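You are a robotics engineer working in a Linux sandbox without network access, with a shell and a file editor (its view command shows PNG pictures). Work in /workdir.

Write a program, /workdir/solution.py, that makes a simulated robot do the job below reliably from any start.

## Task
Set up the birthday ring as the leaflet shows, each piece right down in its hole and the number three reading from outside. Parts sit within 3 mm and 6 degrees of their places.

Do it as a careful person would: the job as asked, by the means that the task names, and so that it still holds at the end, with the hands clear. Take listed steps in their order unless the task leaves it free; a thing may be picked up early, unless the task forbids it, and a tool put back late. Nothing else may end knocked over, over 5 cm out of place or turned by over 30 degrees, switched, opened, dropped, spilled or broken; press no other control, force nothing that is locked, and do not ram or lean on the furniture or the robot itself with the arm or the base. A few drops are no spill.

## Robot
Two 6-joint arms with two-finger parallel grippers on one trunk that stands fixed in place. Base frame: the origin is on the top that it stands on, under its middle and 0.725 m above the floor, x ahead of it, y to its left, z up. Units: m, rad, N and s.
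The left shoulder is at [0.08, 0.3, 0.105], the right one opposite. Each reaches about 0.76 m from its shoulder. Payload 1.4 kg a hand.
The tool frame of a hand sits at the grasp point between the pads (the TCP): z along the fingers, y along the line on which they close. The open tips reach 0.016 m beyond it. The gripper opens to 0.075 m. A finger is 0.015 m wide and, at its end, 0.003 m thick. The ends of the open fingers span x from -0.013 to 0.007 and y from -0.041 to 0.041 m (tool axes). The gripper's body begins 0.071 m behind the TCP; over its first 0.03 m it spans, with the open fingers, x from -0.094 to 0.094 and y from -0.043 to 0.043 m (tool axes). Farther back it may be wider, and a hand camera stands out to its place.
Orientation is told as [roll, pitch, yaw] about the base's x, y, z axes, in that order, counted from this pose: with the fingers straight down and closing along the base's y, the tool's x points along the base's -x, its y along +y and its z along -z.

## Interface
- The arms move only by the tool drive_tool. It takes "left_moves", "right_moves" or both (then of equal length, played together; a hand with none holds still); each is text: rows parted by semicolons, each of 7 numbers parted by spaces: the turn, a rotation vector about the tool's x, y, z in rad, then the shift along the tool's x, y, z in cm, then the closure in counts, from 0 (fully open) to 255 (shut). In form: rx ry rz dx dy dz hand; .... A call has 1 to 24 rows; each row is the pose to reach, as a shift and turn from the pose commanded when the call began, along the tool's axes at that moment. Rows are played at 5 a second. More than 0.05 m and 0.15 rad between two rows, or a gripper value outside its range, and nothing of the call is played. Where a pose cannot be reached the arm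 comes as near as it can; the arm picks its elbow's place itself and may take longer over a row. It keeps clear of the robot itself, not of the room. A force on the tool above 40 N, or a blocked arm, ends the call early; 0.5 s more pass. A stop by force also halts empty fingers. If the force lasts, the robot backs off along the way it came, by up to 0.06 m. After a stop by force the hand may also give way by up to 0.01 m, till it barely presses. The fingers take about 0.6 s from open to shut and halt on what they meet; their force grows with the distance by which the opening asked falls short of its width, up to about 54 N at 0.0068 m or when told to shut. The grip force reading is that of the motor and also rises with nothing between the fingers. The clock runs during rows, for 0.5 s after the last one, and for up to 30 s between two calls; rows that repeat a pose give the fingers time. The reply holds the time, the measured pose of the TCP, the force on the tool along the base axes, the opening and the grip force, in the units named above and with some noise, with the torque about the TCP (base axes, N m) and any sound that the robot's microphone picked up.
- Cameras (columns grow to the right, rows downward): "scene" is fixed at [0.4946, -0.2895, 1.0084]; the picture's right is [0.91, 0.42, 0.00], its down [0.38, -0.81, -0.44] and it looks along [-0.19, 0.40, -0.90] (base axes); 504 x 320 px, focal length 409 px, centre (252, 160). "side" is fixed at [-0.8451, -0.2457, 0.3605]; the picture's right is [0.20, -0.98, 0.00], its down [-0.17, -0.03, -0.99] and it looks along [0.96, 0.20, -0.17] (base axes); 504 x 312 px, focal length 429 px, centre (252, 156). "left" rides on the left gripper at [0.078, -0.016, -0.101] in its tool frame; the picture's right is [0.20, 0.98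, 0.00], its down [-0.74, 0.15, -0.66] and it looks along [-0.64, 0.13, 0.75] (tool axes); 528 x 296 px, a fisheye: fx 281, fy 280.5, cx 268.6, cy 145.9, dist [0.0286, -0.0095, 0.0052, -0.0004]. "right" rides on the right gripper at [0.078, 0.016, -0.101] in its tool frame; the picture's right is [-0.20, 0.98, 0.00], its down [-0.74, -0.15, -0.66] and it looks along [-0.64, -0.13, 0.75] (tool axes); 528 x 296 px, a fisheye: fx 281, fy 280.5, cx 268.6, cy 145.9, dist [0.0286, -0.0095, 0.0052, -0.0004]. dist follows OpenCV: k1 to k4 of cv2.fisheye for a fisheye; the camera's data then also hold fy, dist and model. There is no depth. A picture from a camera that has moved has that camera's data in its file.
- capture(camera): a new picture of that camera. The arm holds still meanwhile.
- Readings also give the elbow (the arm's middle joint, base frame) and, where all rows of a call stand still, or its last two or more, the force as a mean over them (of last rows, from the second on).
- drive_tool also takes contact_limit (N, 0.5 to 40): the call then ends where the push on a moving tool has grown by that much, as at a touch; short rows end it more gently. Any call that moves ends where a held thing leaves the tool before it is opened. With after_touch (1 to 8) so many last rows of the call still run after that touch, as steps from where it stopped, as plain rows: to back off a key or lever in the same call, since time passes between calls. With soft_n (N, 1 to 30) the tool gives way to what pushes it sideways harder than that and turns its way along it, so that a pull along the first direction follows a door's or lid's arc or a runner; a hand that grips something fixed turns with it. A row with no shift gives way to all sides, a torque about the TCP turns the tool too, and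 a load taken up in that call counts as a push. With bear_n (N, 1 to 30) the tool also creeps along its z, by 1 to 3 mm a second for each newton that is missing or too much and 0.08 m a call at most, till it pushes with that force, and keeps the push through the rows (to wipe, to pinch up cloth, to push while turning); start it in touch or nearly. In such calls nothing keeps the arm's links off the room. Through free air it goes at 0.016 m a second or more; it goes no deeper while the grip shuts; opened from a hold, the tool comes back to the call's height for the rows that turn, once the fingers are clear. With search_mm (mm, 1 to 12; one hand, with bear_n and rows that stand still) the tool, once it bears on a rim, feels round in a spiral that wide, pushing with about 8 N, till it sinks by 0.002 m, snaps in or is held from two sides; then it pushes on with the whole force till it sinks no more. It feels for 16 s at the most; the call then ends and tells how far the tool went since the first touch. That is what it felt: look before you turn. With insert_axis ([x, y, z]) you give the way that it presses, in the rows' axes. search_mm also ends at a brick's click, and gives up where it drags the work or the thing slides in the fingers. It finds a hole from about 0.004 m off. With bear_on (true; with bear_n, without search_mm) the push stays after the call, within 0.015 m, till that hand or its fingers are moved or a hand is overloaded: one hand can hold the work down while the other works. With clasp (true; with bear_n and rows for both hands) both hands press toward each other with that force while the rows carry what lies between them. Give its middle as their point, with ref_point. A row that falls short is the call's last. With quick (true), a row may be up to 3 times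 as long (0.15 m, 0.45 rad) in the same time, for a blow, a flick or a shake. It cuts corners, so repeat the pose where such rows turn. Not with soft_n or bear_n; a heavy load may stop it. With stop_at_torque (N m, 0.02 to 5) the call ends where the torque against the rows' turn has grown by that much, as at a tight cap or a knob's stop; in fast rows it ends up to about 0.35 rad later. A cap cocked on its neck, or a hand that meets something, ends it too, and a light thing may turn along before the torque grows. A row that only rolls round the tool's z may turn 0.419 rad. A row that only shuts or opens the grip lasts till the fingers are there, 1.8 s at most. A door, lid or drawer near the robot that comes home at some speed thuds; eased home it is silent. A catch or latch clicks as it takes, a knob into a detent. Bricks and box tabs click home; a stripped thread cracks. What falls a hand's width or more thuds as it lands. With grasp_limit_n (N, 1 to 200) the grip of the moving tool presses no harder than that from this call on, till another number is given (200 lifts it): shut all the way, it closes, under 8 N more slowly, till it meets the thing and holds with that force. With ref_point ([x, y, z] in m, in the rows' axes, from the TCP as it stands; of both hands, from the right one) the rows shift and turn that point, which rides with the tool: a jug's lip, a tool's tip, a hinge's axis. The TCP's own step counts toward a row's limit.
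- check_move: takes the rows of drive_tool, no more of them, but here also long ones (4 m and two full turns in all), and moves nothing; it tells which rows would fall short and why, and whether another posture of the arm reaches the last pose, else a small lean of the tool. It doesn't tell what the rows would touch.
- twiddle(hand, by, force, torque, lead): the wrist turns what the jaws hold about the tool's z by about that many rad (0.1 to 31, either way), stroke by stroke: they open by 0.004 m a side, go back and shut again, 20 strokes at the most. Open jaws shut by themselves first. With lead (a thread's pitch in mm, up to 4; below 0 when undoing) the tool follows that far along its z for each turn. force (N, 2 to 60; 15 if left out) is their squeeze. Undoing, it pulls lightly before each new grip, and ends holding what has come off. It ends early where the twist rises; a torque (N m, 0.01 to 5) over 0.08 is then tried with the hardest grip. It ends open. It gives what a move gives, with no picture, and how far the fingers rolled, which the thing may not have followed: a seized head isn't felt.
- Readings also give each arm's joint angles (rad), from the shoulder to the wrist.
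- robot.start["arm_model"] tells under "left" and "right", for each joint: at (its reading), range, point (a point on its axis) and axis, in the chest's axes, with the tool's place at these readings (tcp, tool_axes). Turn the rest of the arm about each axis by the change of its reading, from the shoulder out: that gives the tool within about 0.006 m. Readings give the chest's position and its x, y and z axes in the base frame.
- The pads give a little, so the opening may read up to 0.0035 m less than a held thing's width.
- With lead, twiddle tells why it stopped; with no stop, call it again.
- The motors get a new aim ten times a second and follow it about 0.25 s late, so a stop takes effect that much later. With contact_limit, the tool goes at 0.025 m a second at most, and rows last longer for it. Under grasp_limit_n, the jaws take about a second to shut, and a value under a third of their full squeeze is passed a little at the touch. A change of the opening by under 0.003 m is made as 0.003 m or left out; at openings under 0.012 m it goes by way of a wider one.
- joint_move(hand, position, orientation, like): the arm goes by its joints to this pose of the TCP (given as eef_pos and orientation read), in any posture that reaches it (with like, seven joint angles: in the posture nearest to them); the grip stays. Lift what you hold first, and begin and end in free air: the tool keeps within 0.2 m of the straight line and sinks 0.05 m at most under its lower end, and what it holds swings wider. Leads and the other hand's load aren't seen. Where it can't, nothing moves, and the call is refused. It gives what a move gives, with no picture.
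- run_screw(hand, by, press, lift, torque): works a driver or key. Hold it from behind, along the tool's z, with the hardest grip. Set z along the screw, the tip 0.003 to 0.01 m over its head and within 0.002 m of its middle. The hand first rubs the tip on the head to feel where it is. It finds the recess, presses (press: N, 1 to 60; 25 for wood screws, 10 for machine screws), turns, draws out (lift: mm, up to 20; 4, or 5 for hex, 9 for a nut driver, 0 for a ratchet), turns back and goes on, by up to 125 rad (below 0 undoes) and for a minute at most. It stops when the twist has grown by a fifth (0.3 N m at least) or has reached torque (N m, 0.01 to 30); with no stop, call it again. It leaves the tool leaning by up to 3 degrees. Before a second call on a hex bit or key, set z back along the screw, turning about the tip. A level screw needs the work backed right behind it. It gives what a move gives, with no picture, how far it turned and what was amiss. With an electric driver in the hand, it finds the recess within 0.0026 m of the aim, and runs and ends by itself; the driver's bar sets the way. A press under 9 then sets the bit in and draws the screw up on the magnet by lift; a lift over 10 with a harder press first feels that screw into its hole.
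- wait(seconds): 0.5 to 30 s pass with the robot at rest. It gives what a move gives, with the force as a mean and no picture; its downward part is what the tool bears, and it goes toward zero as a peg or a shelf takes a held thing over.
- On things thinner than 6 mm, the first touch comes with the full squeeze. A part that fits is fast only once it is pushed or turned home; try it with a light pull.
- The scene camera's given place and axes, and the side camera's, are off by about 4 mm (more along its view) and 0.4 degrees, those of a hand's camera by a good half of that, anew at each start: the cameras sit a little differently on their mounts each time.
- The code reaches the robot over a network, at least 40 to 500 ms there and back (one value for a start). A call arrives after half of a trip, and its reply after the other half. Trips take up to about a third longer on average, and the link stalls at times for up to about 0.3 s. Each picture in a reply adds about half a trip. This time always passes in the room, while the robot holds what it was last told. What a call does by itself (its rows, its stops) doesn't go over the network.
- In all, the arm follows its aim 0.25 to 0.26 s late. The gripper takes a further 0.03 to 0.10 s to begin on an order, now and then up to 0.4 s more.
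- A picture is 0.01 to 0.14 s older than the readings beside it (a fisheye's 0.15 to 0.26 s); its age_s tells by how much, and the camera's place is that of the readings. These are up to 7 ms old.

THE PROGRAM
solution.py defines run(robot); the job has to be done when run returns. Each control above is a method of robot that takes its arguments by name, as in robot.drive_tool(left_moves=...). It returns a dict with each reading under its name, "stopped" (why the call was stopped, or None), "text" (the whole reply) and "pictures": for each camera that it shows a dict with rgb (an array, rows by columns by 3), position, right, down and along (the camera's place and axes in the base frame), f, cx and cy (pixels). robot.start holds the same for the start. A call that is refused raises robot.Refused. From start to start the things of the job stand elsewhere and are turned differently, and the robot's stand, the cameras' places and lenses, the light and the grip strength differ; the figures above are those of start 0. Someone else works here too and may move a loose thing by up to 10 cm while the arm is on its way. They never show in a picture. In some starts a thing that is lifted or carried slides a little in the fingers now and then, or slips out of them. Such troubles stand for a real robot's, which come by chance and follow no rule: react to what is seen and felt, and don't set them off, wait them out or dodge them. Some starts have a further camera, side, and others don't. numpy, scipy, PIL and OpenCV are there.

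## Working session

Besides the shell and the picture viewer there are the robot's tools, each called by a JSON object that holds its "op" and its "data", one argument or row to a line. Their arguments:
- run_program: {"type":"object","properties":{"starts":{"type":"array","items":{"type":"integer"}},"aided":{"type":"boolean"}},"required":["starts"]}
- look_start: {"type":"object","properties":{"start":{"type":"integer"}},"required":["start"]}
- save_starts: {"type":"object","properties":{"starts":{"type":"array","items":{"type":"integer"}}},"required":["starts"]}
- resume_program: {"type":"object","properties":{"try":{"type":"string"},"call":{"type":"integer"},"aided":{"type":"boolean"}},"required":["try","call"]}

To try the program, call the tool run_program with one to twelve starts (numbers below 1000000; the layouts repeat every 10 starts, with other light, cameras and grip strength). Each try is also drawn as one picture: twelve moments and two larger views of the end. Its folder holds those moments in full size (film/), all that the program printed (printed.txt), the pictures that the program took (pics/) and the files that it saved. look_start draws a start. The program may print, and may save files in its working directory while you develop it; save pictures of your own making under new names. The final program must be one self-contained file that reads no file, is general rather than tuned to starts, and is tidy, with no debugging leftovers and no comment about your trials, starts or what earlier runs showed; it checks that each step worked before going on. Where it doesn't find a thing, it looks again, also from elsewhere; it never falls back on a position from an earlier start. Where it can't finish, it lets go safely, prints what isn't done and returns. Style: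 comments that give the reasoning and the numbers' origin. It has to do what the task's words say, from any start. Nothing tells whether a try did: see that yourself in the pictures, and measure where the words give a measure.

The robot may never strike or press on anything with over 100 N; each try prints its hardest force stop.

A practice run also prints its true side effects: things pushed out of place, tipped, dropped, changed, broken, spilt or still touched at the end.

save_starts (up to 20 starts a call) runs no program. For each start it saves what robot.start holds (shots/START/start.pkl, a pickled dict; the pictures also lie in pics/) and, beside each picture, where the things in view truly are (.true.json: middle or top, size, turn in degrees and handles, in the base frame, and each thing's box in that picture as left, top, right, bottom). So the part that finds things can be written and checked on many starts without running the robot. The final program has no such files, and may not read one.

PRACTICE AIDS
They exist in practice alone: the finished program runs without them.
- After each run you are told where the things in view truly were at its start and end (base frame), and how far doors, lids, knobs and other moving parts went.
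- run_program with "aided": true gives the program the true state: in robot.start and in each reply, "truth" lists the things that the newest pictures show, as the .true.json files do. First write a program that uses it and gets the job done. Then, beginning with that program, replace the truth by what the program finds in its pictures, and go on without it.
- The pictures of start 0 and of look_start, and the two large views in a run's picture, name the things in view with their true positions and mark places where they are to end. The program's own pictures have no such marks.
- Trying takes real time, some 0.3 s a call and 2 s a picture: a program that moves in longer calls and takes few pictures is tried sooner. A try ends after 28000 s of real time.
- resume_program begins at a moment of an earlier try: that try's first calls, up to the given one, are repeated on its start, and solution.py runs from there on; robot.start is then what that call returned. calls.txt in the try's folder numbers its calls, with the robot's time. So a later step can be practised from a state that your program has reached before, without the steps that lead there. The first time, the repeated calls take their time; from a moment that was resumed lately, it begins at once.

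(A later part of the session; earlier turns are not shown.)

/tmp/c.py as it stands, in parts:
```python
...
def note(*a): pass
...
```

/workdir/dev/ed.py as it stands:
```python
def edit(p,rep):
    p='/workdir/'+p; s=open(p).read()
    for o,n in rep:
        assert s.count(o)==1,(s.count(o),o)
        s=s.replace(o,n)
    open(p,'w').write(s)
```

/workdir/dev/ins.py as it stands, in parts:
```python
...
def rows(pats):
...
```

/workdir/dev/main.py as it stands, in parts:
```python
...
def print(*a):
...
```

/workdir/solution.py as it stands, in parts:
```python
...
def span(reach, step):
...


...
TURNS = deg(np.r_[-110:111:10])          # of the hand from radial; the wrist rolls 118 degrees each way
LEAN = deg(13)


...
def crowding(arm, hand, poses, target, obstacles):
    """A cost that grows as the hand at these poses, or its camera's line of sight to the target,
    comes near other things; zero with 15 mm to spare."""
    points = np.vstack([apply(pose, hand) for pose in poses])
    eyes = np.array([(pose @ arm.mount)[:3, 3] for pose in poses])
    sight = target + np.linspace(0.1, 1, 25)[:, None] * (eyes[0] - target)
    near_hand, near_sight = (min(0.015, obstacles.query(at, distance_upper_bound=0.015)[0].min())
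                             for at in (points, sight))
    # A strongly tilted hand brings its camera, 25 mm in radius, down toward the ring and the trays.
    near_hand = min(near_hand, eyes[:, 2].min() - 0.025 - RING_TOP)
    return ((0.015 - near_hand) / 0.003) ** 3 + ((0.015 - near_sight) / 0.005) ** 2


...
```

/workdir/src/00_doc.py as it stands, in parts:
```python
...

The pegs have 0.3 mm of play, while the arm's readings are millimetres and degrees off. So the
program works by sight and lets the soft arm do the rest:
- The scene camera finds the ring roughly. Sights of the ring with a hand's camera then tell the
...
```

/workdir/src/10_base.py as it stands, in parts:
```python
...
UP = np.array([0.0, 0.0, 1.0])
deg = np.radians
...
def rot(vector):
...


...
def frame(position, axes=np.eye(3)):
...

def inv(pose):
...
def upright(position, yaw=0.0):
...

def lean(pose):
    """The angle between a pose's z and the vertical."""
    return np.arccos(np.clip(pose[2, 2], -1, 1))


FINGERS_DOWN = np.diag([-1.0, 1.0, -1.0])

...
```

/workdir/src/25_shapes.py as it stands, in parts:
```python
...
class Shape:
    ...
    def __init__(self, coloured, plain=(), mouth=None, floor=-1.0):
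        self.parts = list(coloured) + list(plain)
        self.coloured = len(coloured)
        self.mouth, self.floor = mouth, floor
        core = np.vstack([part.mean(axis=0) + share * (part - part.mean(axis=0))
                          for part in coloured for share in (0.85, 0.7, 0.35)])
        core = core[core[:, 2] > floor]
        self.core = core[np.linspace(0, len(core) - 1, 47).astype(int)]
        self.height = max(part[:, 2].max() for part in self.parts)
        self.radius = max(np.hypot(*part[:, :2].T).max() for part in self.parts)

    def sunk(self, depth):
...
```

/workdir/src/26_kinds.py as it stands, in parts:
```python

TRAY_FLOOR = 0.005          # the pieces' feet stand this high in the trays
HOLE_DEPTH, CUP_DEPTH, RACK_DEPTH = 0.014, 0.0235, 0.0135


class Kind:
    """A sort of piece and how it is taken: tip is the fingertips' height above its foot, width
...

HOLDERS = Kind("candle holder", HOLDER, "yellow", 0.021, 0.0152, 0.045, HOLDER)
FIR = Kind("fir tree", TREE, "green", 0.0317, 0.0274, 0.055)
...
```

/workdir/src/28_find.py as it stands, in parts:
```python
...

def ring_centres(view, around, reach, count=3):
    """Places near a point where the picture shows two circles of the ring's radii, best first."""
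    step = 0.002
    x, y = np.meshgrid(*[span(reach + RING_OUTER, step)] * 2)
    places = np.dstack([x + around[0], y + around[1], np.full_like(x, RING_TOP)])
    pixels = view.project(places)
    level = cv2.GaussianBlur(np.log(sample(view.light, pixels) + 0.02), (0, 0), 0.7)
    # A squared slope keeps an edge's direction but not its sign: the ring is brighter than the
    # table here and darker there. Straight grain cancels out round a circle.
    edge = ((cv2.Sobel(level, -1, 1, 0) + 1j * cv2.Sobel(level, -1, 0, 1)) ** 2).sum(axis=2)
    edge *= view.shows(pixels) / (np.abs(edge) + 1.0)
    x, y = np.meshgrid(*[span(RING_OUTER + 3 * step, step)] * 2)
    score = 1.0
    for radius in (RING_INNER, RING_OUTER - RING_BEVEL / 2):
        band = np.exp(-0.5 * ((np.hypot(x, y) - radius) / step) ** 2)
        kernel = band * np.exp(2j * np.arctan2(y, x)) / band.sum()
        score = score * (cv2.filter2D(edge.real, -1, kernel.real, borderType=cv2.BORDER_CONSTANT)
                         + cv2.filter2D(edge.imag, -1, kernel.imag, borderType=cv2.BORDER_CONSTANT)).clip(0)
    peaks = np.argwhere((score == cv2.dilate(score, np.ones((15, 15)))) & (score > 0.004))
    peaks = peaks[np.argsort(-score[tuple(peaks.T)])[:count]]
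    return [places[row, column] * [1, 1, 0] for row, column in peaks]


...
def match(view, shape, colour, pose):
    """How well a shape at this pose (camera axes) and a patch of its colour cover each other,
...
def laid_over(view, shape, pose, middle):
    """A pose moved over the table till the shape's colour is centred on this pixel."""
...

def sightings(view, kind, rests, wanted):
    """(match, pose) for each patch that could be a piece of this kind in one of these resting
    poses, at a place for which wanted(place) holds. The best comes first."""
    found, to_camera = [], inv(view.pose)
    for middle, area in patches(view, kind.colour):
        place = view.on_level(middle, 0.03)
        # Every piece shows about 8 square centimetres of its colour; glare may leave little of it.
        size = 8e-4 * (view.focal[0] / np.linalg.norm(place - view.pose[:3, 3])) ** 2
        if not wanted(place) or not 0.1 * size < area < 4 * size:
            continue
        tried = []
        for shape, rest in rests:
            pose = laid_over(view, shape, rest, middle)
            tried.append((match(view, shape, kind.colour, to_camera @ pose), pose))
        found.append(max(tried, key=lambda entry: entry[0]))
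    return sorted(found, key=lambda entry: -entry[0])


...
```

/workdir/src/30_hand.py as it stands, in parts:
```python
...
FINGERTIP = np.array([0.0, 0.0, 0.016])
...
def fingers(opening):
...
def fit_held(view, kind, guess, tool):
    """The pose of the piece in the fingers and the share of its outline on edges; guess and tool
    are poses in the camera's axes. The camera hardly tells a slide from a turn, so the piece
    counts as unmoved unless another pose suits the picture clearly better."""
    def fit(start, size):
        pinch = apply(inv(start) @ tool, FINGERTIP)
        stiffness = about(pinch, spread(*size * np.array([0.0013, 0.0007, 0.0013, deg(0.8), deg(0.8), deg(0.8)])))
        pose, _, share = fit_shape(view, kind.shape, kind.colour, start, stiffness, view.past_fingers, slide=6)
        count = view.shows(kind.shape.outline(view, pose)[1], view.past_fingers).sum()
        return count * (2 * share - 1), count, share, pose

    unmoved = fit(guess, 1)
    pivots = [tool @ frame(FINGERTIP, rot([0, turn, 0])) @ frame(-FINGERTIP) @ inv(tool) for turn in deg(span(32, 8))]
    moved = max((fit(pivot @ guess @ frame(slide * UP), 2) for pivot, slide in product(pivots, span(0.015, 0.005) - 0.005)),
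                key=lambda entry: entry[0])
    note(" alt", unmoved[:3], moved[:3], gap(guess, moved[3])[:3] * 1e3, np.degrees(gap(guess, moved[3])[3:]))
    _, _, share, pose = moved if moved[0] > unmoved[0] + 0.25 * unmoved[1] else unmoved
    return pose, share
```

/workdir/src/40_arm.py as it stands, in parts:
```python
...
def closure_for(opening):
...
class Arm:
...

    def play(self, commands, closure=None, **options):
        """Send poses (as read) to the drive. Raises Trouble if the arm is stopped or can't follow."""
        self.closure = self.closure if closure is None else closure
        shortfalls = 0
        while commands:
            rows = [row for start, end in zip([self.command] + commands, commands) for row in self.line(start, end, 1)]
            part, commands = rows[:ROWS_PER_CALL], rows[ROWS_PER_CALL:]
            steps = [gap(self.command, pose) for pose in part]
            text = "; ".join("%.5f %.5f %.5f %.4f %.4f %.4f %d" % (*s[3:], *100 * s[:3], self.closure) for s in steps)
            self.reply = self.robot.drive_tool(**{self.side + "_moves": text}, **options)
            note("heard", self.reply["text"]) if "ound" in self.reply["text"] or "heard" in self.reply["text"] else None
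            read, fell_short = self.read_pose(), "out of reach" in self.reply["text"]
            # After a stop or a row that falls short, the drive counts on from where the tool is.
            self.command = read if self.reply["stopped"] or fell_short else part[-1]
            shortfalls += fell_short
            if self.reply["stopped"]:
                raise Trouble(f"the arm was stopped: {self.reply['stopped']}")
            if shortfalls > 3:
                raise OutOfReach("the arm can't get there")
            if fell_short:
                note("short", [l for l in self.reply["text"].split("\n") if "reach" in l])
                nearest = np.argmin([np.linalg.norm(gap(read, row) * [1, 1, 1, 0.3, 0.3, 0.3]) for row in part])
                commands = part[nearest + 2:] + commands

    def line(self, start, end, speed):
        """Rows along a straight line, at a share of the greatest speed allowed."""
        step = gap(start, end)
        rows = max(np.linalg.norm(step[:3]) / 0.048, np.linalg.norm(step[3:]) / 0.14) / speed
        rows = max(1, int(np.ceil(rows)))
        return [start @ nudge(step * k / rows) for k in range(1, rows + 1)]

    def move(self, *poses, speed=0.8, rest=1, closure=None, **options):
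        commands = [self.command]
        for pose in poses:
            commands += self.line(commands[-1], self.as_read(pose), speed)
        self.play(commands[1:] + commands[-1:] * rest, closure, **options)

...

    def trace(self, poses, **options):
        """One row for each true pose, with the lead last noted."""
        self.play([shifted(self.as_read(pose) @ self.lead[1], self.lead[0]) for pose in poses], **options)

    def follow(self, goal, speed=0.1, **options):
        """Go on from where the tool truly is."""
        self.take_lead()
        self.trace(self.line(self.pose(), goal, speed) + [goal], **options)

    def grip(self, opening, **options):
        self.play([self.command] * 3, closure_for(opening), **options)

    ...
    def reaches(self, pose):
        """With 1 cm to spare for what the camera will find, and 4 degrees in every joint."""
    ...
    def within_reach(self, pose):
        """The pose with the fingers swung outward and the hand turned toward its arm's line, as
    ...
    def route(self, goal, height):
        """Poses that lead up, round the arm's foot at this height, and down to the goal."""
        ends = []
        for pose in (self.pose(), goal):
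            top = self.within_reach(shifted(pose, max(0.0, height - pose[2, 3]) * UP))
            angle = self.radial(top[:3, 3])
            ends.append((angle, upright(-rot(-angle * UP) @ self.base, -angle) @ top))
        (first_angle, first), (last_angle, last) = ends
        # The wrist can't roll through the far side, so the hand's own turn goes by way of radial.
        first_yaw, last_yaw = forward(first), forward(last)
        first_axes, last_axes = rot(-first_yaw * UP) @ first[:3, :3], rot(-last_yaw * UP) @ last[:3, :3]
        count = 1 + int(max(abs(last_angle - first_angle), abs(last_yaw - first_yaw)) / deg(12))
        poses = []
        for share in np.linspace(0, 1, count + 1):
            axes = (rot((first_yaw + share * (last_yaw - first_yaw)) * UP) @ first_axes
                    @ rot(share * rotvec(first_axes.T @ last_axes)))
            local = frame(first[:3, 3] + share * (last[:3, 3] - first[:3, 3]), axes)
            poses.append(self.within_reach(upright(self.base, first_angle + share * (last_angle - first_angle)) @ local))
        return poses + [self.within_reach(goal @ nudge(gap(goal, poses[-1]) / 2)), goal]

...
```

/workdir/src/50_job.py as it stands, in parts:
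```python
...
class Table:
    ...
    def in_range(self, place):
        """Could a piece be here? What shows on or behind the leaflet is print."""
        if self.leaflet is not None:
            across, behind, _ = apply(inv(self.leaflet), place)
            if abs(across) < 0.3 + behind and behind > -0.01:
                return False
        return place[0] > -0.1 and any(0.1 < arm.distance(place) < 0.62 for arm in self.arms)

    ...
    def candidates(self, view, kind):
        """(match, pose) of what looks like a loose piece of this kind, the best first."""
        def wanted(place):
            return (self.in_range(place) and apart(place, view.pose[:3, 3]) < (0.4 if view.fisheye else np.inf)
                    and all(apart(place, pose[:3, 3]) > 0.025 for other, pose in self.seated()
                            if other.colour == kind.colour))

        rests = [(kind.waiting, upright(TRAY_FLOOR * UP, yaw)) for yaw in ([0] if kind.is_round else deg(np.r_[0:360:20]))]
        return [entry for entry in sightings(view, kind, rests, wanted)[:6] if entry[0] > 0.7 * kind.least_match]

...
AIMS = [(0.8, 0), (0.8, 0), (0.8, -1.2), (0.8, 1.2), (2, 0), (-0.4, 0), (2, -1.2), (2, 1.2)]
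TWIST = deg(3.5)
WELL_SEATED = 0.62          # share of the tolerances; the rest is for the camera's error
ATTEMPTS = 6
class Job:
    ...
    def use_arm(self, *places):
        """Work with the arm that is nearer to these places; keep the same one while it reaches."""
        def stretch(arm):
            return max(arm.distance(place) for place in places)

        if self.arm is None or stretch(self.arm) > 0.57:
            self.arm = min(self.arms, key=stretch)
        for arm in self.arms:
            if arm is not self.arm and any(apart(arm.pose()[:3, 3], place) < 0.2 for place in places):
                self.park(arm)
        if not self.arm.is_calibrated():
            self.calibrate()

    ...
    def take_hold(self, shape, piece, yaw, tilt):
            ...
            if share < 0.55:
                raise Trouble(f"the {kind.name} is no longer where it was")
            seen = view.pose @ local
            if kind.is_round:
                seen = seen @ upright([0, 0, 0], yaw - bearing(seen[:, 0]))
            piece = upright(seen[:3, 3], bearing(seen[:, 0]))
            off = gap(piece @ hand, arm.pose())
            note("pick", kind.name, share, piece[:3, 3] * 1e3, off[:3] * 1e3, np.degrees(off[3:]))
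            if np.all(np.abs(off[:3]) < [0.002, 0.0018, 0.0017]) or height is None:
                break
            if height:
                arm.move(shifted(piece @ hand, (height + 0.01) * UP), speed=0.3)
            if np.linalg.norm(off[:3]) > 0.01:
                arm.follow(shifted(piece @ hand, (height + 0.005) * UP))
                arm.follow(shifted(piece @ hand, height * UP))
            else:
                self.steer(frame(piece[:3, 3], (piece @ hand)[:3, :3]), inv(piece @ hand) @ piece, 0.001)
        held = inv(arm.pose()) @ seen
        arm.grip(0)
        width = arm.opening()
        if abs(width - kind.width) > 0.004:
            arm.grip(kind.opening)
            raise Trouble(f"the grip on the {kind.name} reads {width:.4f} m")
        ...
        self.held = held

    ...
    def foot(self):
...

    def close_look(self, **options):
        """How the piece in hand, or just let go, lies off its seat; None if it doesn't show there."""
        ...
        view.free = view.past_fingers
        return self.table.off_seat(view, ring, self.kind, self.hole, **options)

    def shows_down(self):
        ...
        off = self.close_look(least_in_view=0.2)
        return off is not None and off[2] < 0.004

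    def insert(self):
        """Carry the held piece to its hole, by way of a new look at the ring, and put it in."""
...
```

```bash
cd /workdir && cp -r src src_020 && python3 - <<'E'
import sys; sys.path.insert(0,'dev')
from ed import edit
edit('src/10_base.py',[
('''def lean(pose):
    """The angle between a pose's z and the vertical."""
    return np.arccos(np.clip(pose[2, 2], -1, 1))


''',''),
])
edit('src/25_shapes.py',[
('''        self.radius = max(np.hypot(*part[:, :2].T).max() for part in self.parts)
''',''),
('''        core = np.vstack([part.mean(axis=0) + share''','''        # A few dozen points inside the coloured parts serve for quick tests of colour and of what is hidden.
        core = np.vstack([part.mean(axis=0) + share'''),
])
edit('src/26_kinds.py',[
('''TRAY_FLOOR = 0.005          # the pieces' feet stand this high in the trays
HOLE_DEPTH, CUP_DEPTH, RACK_DEPTH = 0.014, 0.0235, 0.0135
''','''# Measured like the shapes (m): how high the feet stand in the trays, and how deep they sit in a
# hole of the ring, in a holder's cup and in a tray's rack.
TRAY_FLOOR = 0.005
HOLE_DEPTH, CUP_DEPTH, RACK_DEPTH = 0.014, 0.0235, 0.0135
'''),
('''HOLDERS = Kind("candle holder"''','''# Each is pinched as low as its seat and its shape allow: the nearer the grip is to the foot, the
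# less the hand's error of angle moves the foot, and the less a push can turn it in the fingers.
HOLDERS = Kind("candle holder"'''),
])
edit('src/28_find.py',[
('''def ring_centres(view, around, reach, count=3):
    """Places near a point where the picture shows two circles of the ring's radii, best first."""''',
'''def ring_centres(view, around, reach):
    """Up to three places near a point where the picture shows two circles of the ring's radii, best first."""'''),
('''[:count]]
    return [places''','''[:3]]
    return [places'''),
('''def sightings(view, kind, rests, wanted):
    """(match, pose) for each patch that could be a piece of this kind in one of these resting
    poses, at a place for which wanted(place) holds. The best comes first."""''',
'''def sightings(view, kind, wanted):
    """(match, pose) for each patch that could be a piece of this kind standing in a tray, at a
    place for which wanted(place) holds. The best comes first."""'''),
('''        for shape, rest in rests:
            pose = laid_over(view, shape, rest, middle)
            tried.append((match(view, shape, kind.colour, to_camera @ pose), pose))
''','''        for yaw in [0] if kind.is_round else deg(np.r_[0:360:20]):
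            pose = laid_over(view, kind.waiting, upright(TRAY_FLOOR * UP, yaw), middle)
            tried.append((match(view, kind.waiting, kind.colour, to_camera @ pose), pose))
'''),
])
edit('src/30_hand.py',[
('''    pivots = [tool @ frame(FINGERTIP, rot([0, turn, 0])) @ frame(-FINGERTIP) @ inv(tool) for turn in deg(span(32, 8))]
    moved = max((fit(pivot @ guess @ frame(slide * UP), 2) for pivot, slide in product(pivots, span(0.015, 0.005) - 0.005)),
                key=lambda entry: entry[0])
''','''    # Between two flat fingers a piece can only turn about the line of the pinch, or slide.
    pivots = [tool @ frame(FINGERTIP, rot([0, turn, 0])) @ frame(-FINGERTIP) @ inv(tool) for turn in deg(span(32, 8))]
    starts = [pivot @ guess @ frame(slide * UP) for pivot, slide in product(pivots, span(0.015, 0.005) - 0.005)]
    moved = max((fit(start, 2) for start in starts), key=lambda entry: entry[0])
'''),
])
edit('src/40_arm.py',[
('def play(self, commands, closure=None, **options):','def play(self, commands, closure=None):'),
('text}, **options)','text})'),
('closure=None, **options):\n        commands = [self.command]','closure=None):\n        """Go through true poses, and hold the last one for so many rows."""\n        commands = [self.command]'),
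('* rest, closure, **options)','* rest, closure)'),
('def trace(self, poses, **options):','def trace(self, poses):'),
('for pose in poses], **options)','for pose in poses])'),
('speed=0.1, **options):','speed=0.1):'),
('+ [goal], **options)','+ [goal])'),
('def grip(self, opening, **options):\n','def grip(self, opening):\n        """Three rows give the fingers the 0.6 s that they need."""\n'),
('closure_for(opening), **options)','closure_for(opening))'),
('''        """Rows along a straight line, at a share of the greatest speed allowed."""''','''        """Rows along a straight line, at a share of the 0.05 m and 0.15 rad that a row may have."""'''),
('''            poses.append(self.within_reach(upright(self.base, first_angle + share * (last_angle - first_angle)) @ local))
''','''            swung = upright(self.base, first_angle + share * (last_angle - first_angle))
            poses.append(self.within_reach(swung @ local))
'''),
('''            if fell_short:
                note(''','''            if fell_short:          # leave out the row that it could not reach, and cut that corner
                note('''),
('''LEAN = deg(13)
''','''# A foot that leans so much dips its low edge into the hole from 2 mm off the middle, where an
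# upright one would stand on the rim.
LEAN = deg(13)
'''),
])
edit('src/50_job.py',[
('''        rests = [(kind.waiting, upright(TRAY_FLOOR * UP, yaw)) for yaw in ([0] if kind.is_round else deg(np.r_[0:360:20]))]
        return [entry for entry in sightings(view, kind, rests, wanted)[:6]''','''        return [entry for entry in sightings(view, kind, wanted)[:6]'''),
('''        """Could a piece be here? What shows on or behind the leaflet is print."""''','''        """Could a piece be here? What shows on or behind the leaflet is print, and with its fingers
        down a hand gets no farther than 0.62 m from its arm's foot."""'''),
('''TWIST = deg(3.5)
''','''TWIST = deg(3.5)            # to and fro; enough to get past the joints' friction, and inside the three's 6
'''),
('''        """Work with the arm that is nearer to these places; keep the same one while it reaches."""''',
'''        """Work with the arm that is nearer to these places. A change costs a calibration, so keep
        the same one while it has 5 cm of reach to spare."""'''),
('''            if np.all(np.abs(off[:3]) < [0.002, 0.0018, 0.0017]) or height is None:''','''            # The pinch is only 3 mm deep, and the fingers can push a piece about 2 mm aside in its rack.
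            if np.all(np.abs(off[:3]) < [0.002, 0.0018, 0.0017]) or height is None:'''),
('''        if abs(width - kind.width) > 0.004:''','''        if abs(width - kind.width) > 0.004:          # more than the pads' give of 3.5 mm'''),
('''    def close_look(self, **options):''','''    def close_look(self, least_in_view=0.6):'''),
('''self.kind, self.hole, **options)''','''self.kind, self.hole, least_in_view)'''),
('''        return off is not None and off[2] < 0.004
''','''        return off is not None and off[2] < 0.004          # from there it can't fall out, and mend does the rest
'''),
])
E
python3 dev/final.py; sed -n '/^# -* the job/,/def take_hold/p' solution.py | head -60; grep -n "^#" solution.py | grep -i -E "start|trial|run|tried|earlier"; grep -n -i -E "\b(trial|starts?|runs?|practice|truth|earlier)\b" solution.py | grep -E '#|"""' 
```

```text
long 953 121 poses.append(self.within_reach(upright(self.base, first_angl
long 1173 123 rests = [(kind.waiting, upright(TRAY_FLOOR * UP, yaw)) for y
1734 lines
# ---------------------------------------------------------------- the job

# A seated candle with its wick is the tallest thing on the table, 0.115 m. The arm sags up to 1 cm.
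CARRY_HEIGHT = 0.135
# Where the foot is aimed, try by try, from the middle of the hole (mm, toward its high side and across).
AIMS = [(0.8, 0), (0.8, 0), (0.8, -1.2), (0.8, 1.2), (2, 0), (-0.4, 0), (2, -1.2), (2, 1.2)]
TWIST = deg(3.5)
WELL_SEATED = 0.62          # share of the tolerances; the rest is for the camera's error
ATTEMPTS = 6


class Job:
    def __init__(self, robot):
        self.robot = robot
        self.arms = [Arm(robot, side) for side in ("left", "right")]
        self.table = Table(self.arms)
        self.arm = None                         # the one that works
        self.checked = []                       # the steps that have been seen to be right
        self.placing = 0                        # counts up whenever the ring has moved
        self.kind = self.hole = None            # the step in hand
        self.held = None                        # its piece's pose in the tool's axes, while gripped
        self.mouth = self.turn = self.spin = None       # where and how it goes in: see plan_place

    # ---- getting about

    def travel(self, goal, opening=None):
        hang = FINGERTIP[2] + (0 if self.held is None else self.kind.tip)
        closure = None if opening is None else closure_for(opening)
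        self.arm.move(*self.arm.route(goal, CARRY_HEIGHT + hang), rest=2, closure=closure)

    def go_look(self, place, **wish):
        """Take the hand's camera to where it sees a place; false if there is no such pose."""
        hand = self.arm.skin(FULL_OPENING)
        if self.held is not None:
            hand = np.vstack([hand, apply(self.held, self.kind.skin)])
        pose = viewpoint(self.arm, hand, place, self.table.obstacles(self.arm), **wish)
        if pose is None:
            return False
        try:
            self.travel(pose, FULL_OPENING if self.held is None else None)
        except OutOfReach:
            return False
        return True

    def park(self, arm):
        """Draw an arm in and swing it to its own side."""
        outward = np.sign(arm.base[1]) * deg(35)
        goal = hand_pose(arm.base + 0.26 * heading(outward) + 0.19 * UP, outward, deg(15))
        arm.move(*arm.route(goal, goal[2, 3]))

    def use_arm(self, *places):
        """Work with the arm that is nearer to these places; keep the same one while it reaches."""
        def stretch(arm):
            return max(arm.distance(place) for place in places)

        if self.arm is None or stretch(self.arm) > 0.57:
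            self.arm = min(self.arms, key=stretch)
        for arm in self.arms:
            if arm is not self.arm and any(apart(arm.pose()[:3, 3], place) < 0.2 for place in places):
                self.park(arm)
206:# Edge errors run along an outline together, so an edge point counts as this uncertain (px),
245:# with hole 0 on its x axis and the numbers running anticlockwise.
206:# Edge errors run along an outline together, so an edge point counts as this uncertain (px),
718:    """Kinematics from robot.start["arm_model"]."""
1639:        """Bring about one step, from wherever an earlier attempt has left it."""
1699:        # A later step may have disturbed an earlier one. A holder's seat shows in its candle's.Traceback (most recent call last):
  File "<stdin>", line 61, in <module>
  File "/workdir/dev/ed.py", line 4, in edit
    assert s.count(o)==1,(s.count(o),o)
           ^^^^^^^^^^^^^
AssertionError: (0, 'LEAN = deg(13)\n')
```

```bash
cd /workdir && diff -q src src_020; python3 - <<'E'
import sys; sys.path.insert(0,'dev')
from ed import edit
edit('src/40_arm.py',[
('def play(self, commands, closure=None, **options):','def play(self, commands, closure=None):'),
('text}, **options)','text})'),
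('closure=None, **options):\n        commands = [self.command]','closure=None):\n        """Go through true poses, and hold the last one for so many rows."""\n        commands = [self.command]'),
('* rest, closure, **options)','* rest, closure)'),
('def trace(self, poses, **options):','def trace(self, poses):'),
('for pose in poses], **options)','for pose in poses])'),
('speed=0.1, **options):','speed=0.1):'),
('+ [goal], **options)','+ [goal])'),
('def grip(self, opening, **options):\n','def grip(self, opening):\n        """Three rows give the fingers the 0.6 s that they need."""\n'),
('closure_for(opening), **options)','closure_for(opening))'),
('''        """Rows along a straight line, at a share of the greatest speed allowed."""''','''        """Rows along a straight line, at a share of the 0.05 m and 0.15 rad that a row may have."""'''),
('''            poses.append(self.within_reach(upright(self.base, first_angle + share * (last_angle - first_angle)) @ local))
''','''            swung = upright(self.base, first_angle + share * (last_angle - first_angle))
            poses.append(self.within_reach(swung @ local))
'''),
('''            if fell_short:
                note(''','''            if fell_short:          # leave out the row that it could not reach, and cut that corner
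                note('''),
])
edit('src/45_plan.py',[
('''LEAN = deg(13)
''','''# A foot that leans so much dips its low edge into the hole from 2 mm off the middle, where an
# upright one would stand on the rim.
LEAN = deg(13)
'''),
])
edit('src/00_doc.py',[('The pegs have 0.3 mm of play, while','The pegs have 0.3 mm of play at most, while'),("readings are millimetres and degrees off. So the\nprogram works","readings are millimetres and degrees off.\nSo the program works")])
edit('src/50_job.py',[
('''        rests = [(kind.waiting, upright(TRAY_FLOOR * UP, yaw)) for yaw in ([0] if kind.is_round else deg(np.r_[0:360:20]))]
        return [entry for entry in sightings(view, kind, rests, wanted)[:6]''','''        return [entry for entry in sightings(view, kind, wanted)[:6]'''),
('''        """Could a piece be here? What shows on or behind the leaflet is print."""''','''        """Could a piece be here? What shows on or behind the leaflet is print, and with its fingers
        down a hand gets about 0.62 m from its arm's foot."""'''),
('''TWIST = deg(3.5)
''','''TWIST = deg(3.5)            # to and fro: past the wrist's friction, yet within the three's 6 degrees
'''),
('''        """Work with the arm that is nearer to these places; keep the same one while it reaches."""''',
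'''        """Work with the arm that is nearer to these places. A change costs a calibration, so keep
        the same one while it has 5 cm of reach to spare."""'''),
('''            if np.all(np.abs(off[:3]) < [0.002, 0.0018, 0.0017]) or height is None:''','''            # The fingers pinch with their last few millimetres, so they have to be within about two.
            if np.all(np.abs(off[:3]) < [0.002, 0.0018, 0.0017]) or height is None:'''),
('''        if abs(width - kind.width) > 0.004:''','''        if abs(width - kind.width) > 0.004:          # more than the pads' give of 3.5 mm'''),
('''    def close_look(self, **options):''','''    def close_look(self, least_in_view=0.6):'''),
('''self.kind, self.hole, **options)''','''self.kind, self.hole, least_in_view)'''),
('''        return off is not None and off[2] < 0.004
''','''        return off is not None and off[2] < 0.004          # so deep, it can't fall out when let go
'''),
])
E
python3 dev/final.py; python3 -c "import solution"; sed -n 1,22p solution.py; diff -r src_020 src | grep -c '^[<>]'
```

```text
Files src/10_base.py and src_020/10_base.py differ
Files src/25_shapes.py and src_020/25_shapes.py differ
Files src/26_kinds.py and src_020/26_kinds.py differ
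Files src/28_find.py and src_020/28_find.py differ
Files src/30_hand.py and src_020/30_hand.py differ
1741 lines
"""Sets up the birthday ring as its leaflet shows: three candle holders, the fir tree, the toadstool,
the number three, and the red, yellow and blue candles, in that order.

The pegs have 0.3 mm of play at most, while the arm's readings are millimetres and degrees off.
So the program works by sight and lets the soft arm do the rest:
- The scene camera finds the ring roughly. Sights of the ring with a hand's camera then tell the
  errors of that arm's joints.
- Each piece is found by its colour and measured by fitting its known outline to the picture's
  edges: before the grip, in the fingers, and in its hole.
- A piece goes in leaning. Its low edge is set in the hole and drawn against the wall, and then it
  is brought upright and pushed home.
- The readings and a picture have to agree that a step has worked before the next one begins.

Poses are 4 x 4 matrices in the base frame unless other axes are named; units are m and rad.
"""
from itertools import product

import cv2
import numpy as np
from scipy.spatial import ConvexHull, cKDTree
from scipy.spatial.transform import Rotation

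91
```

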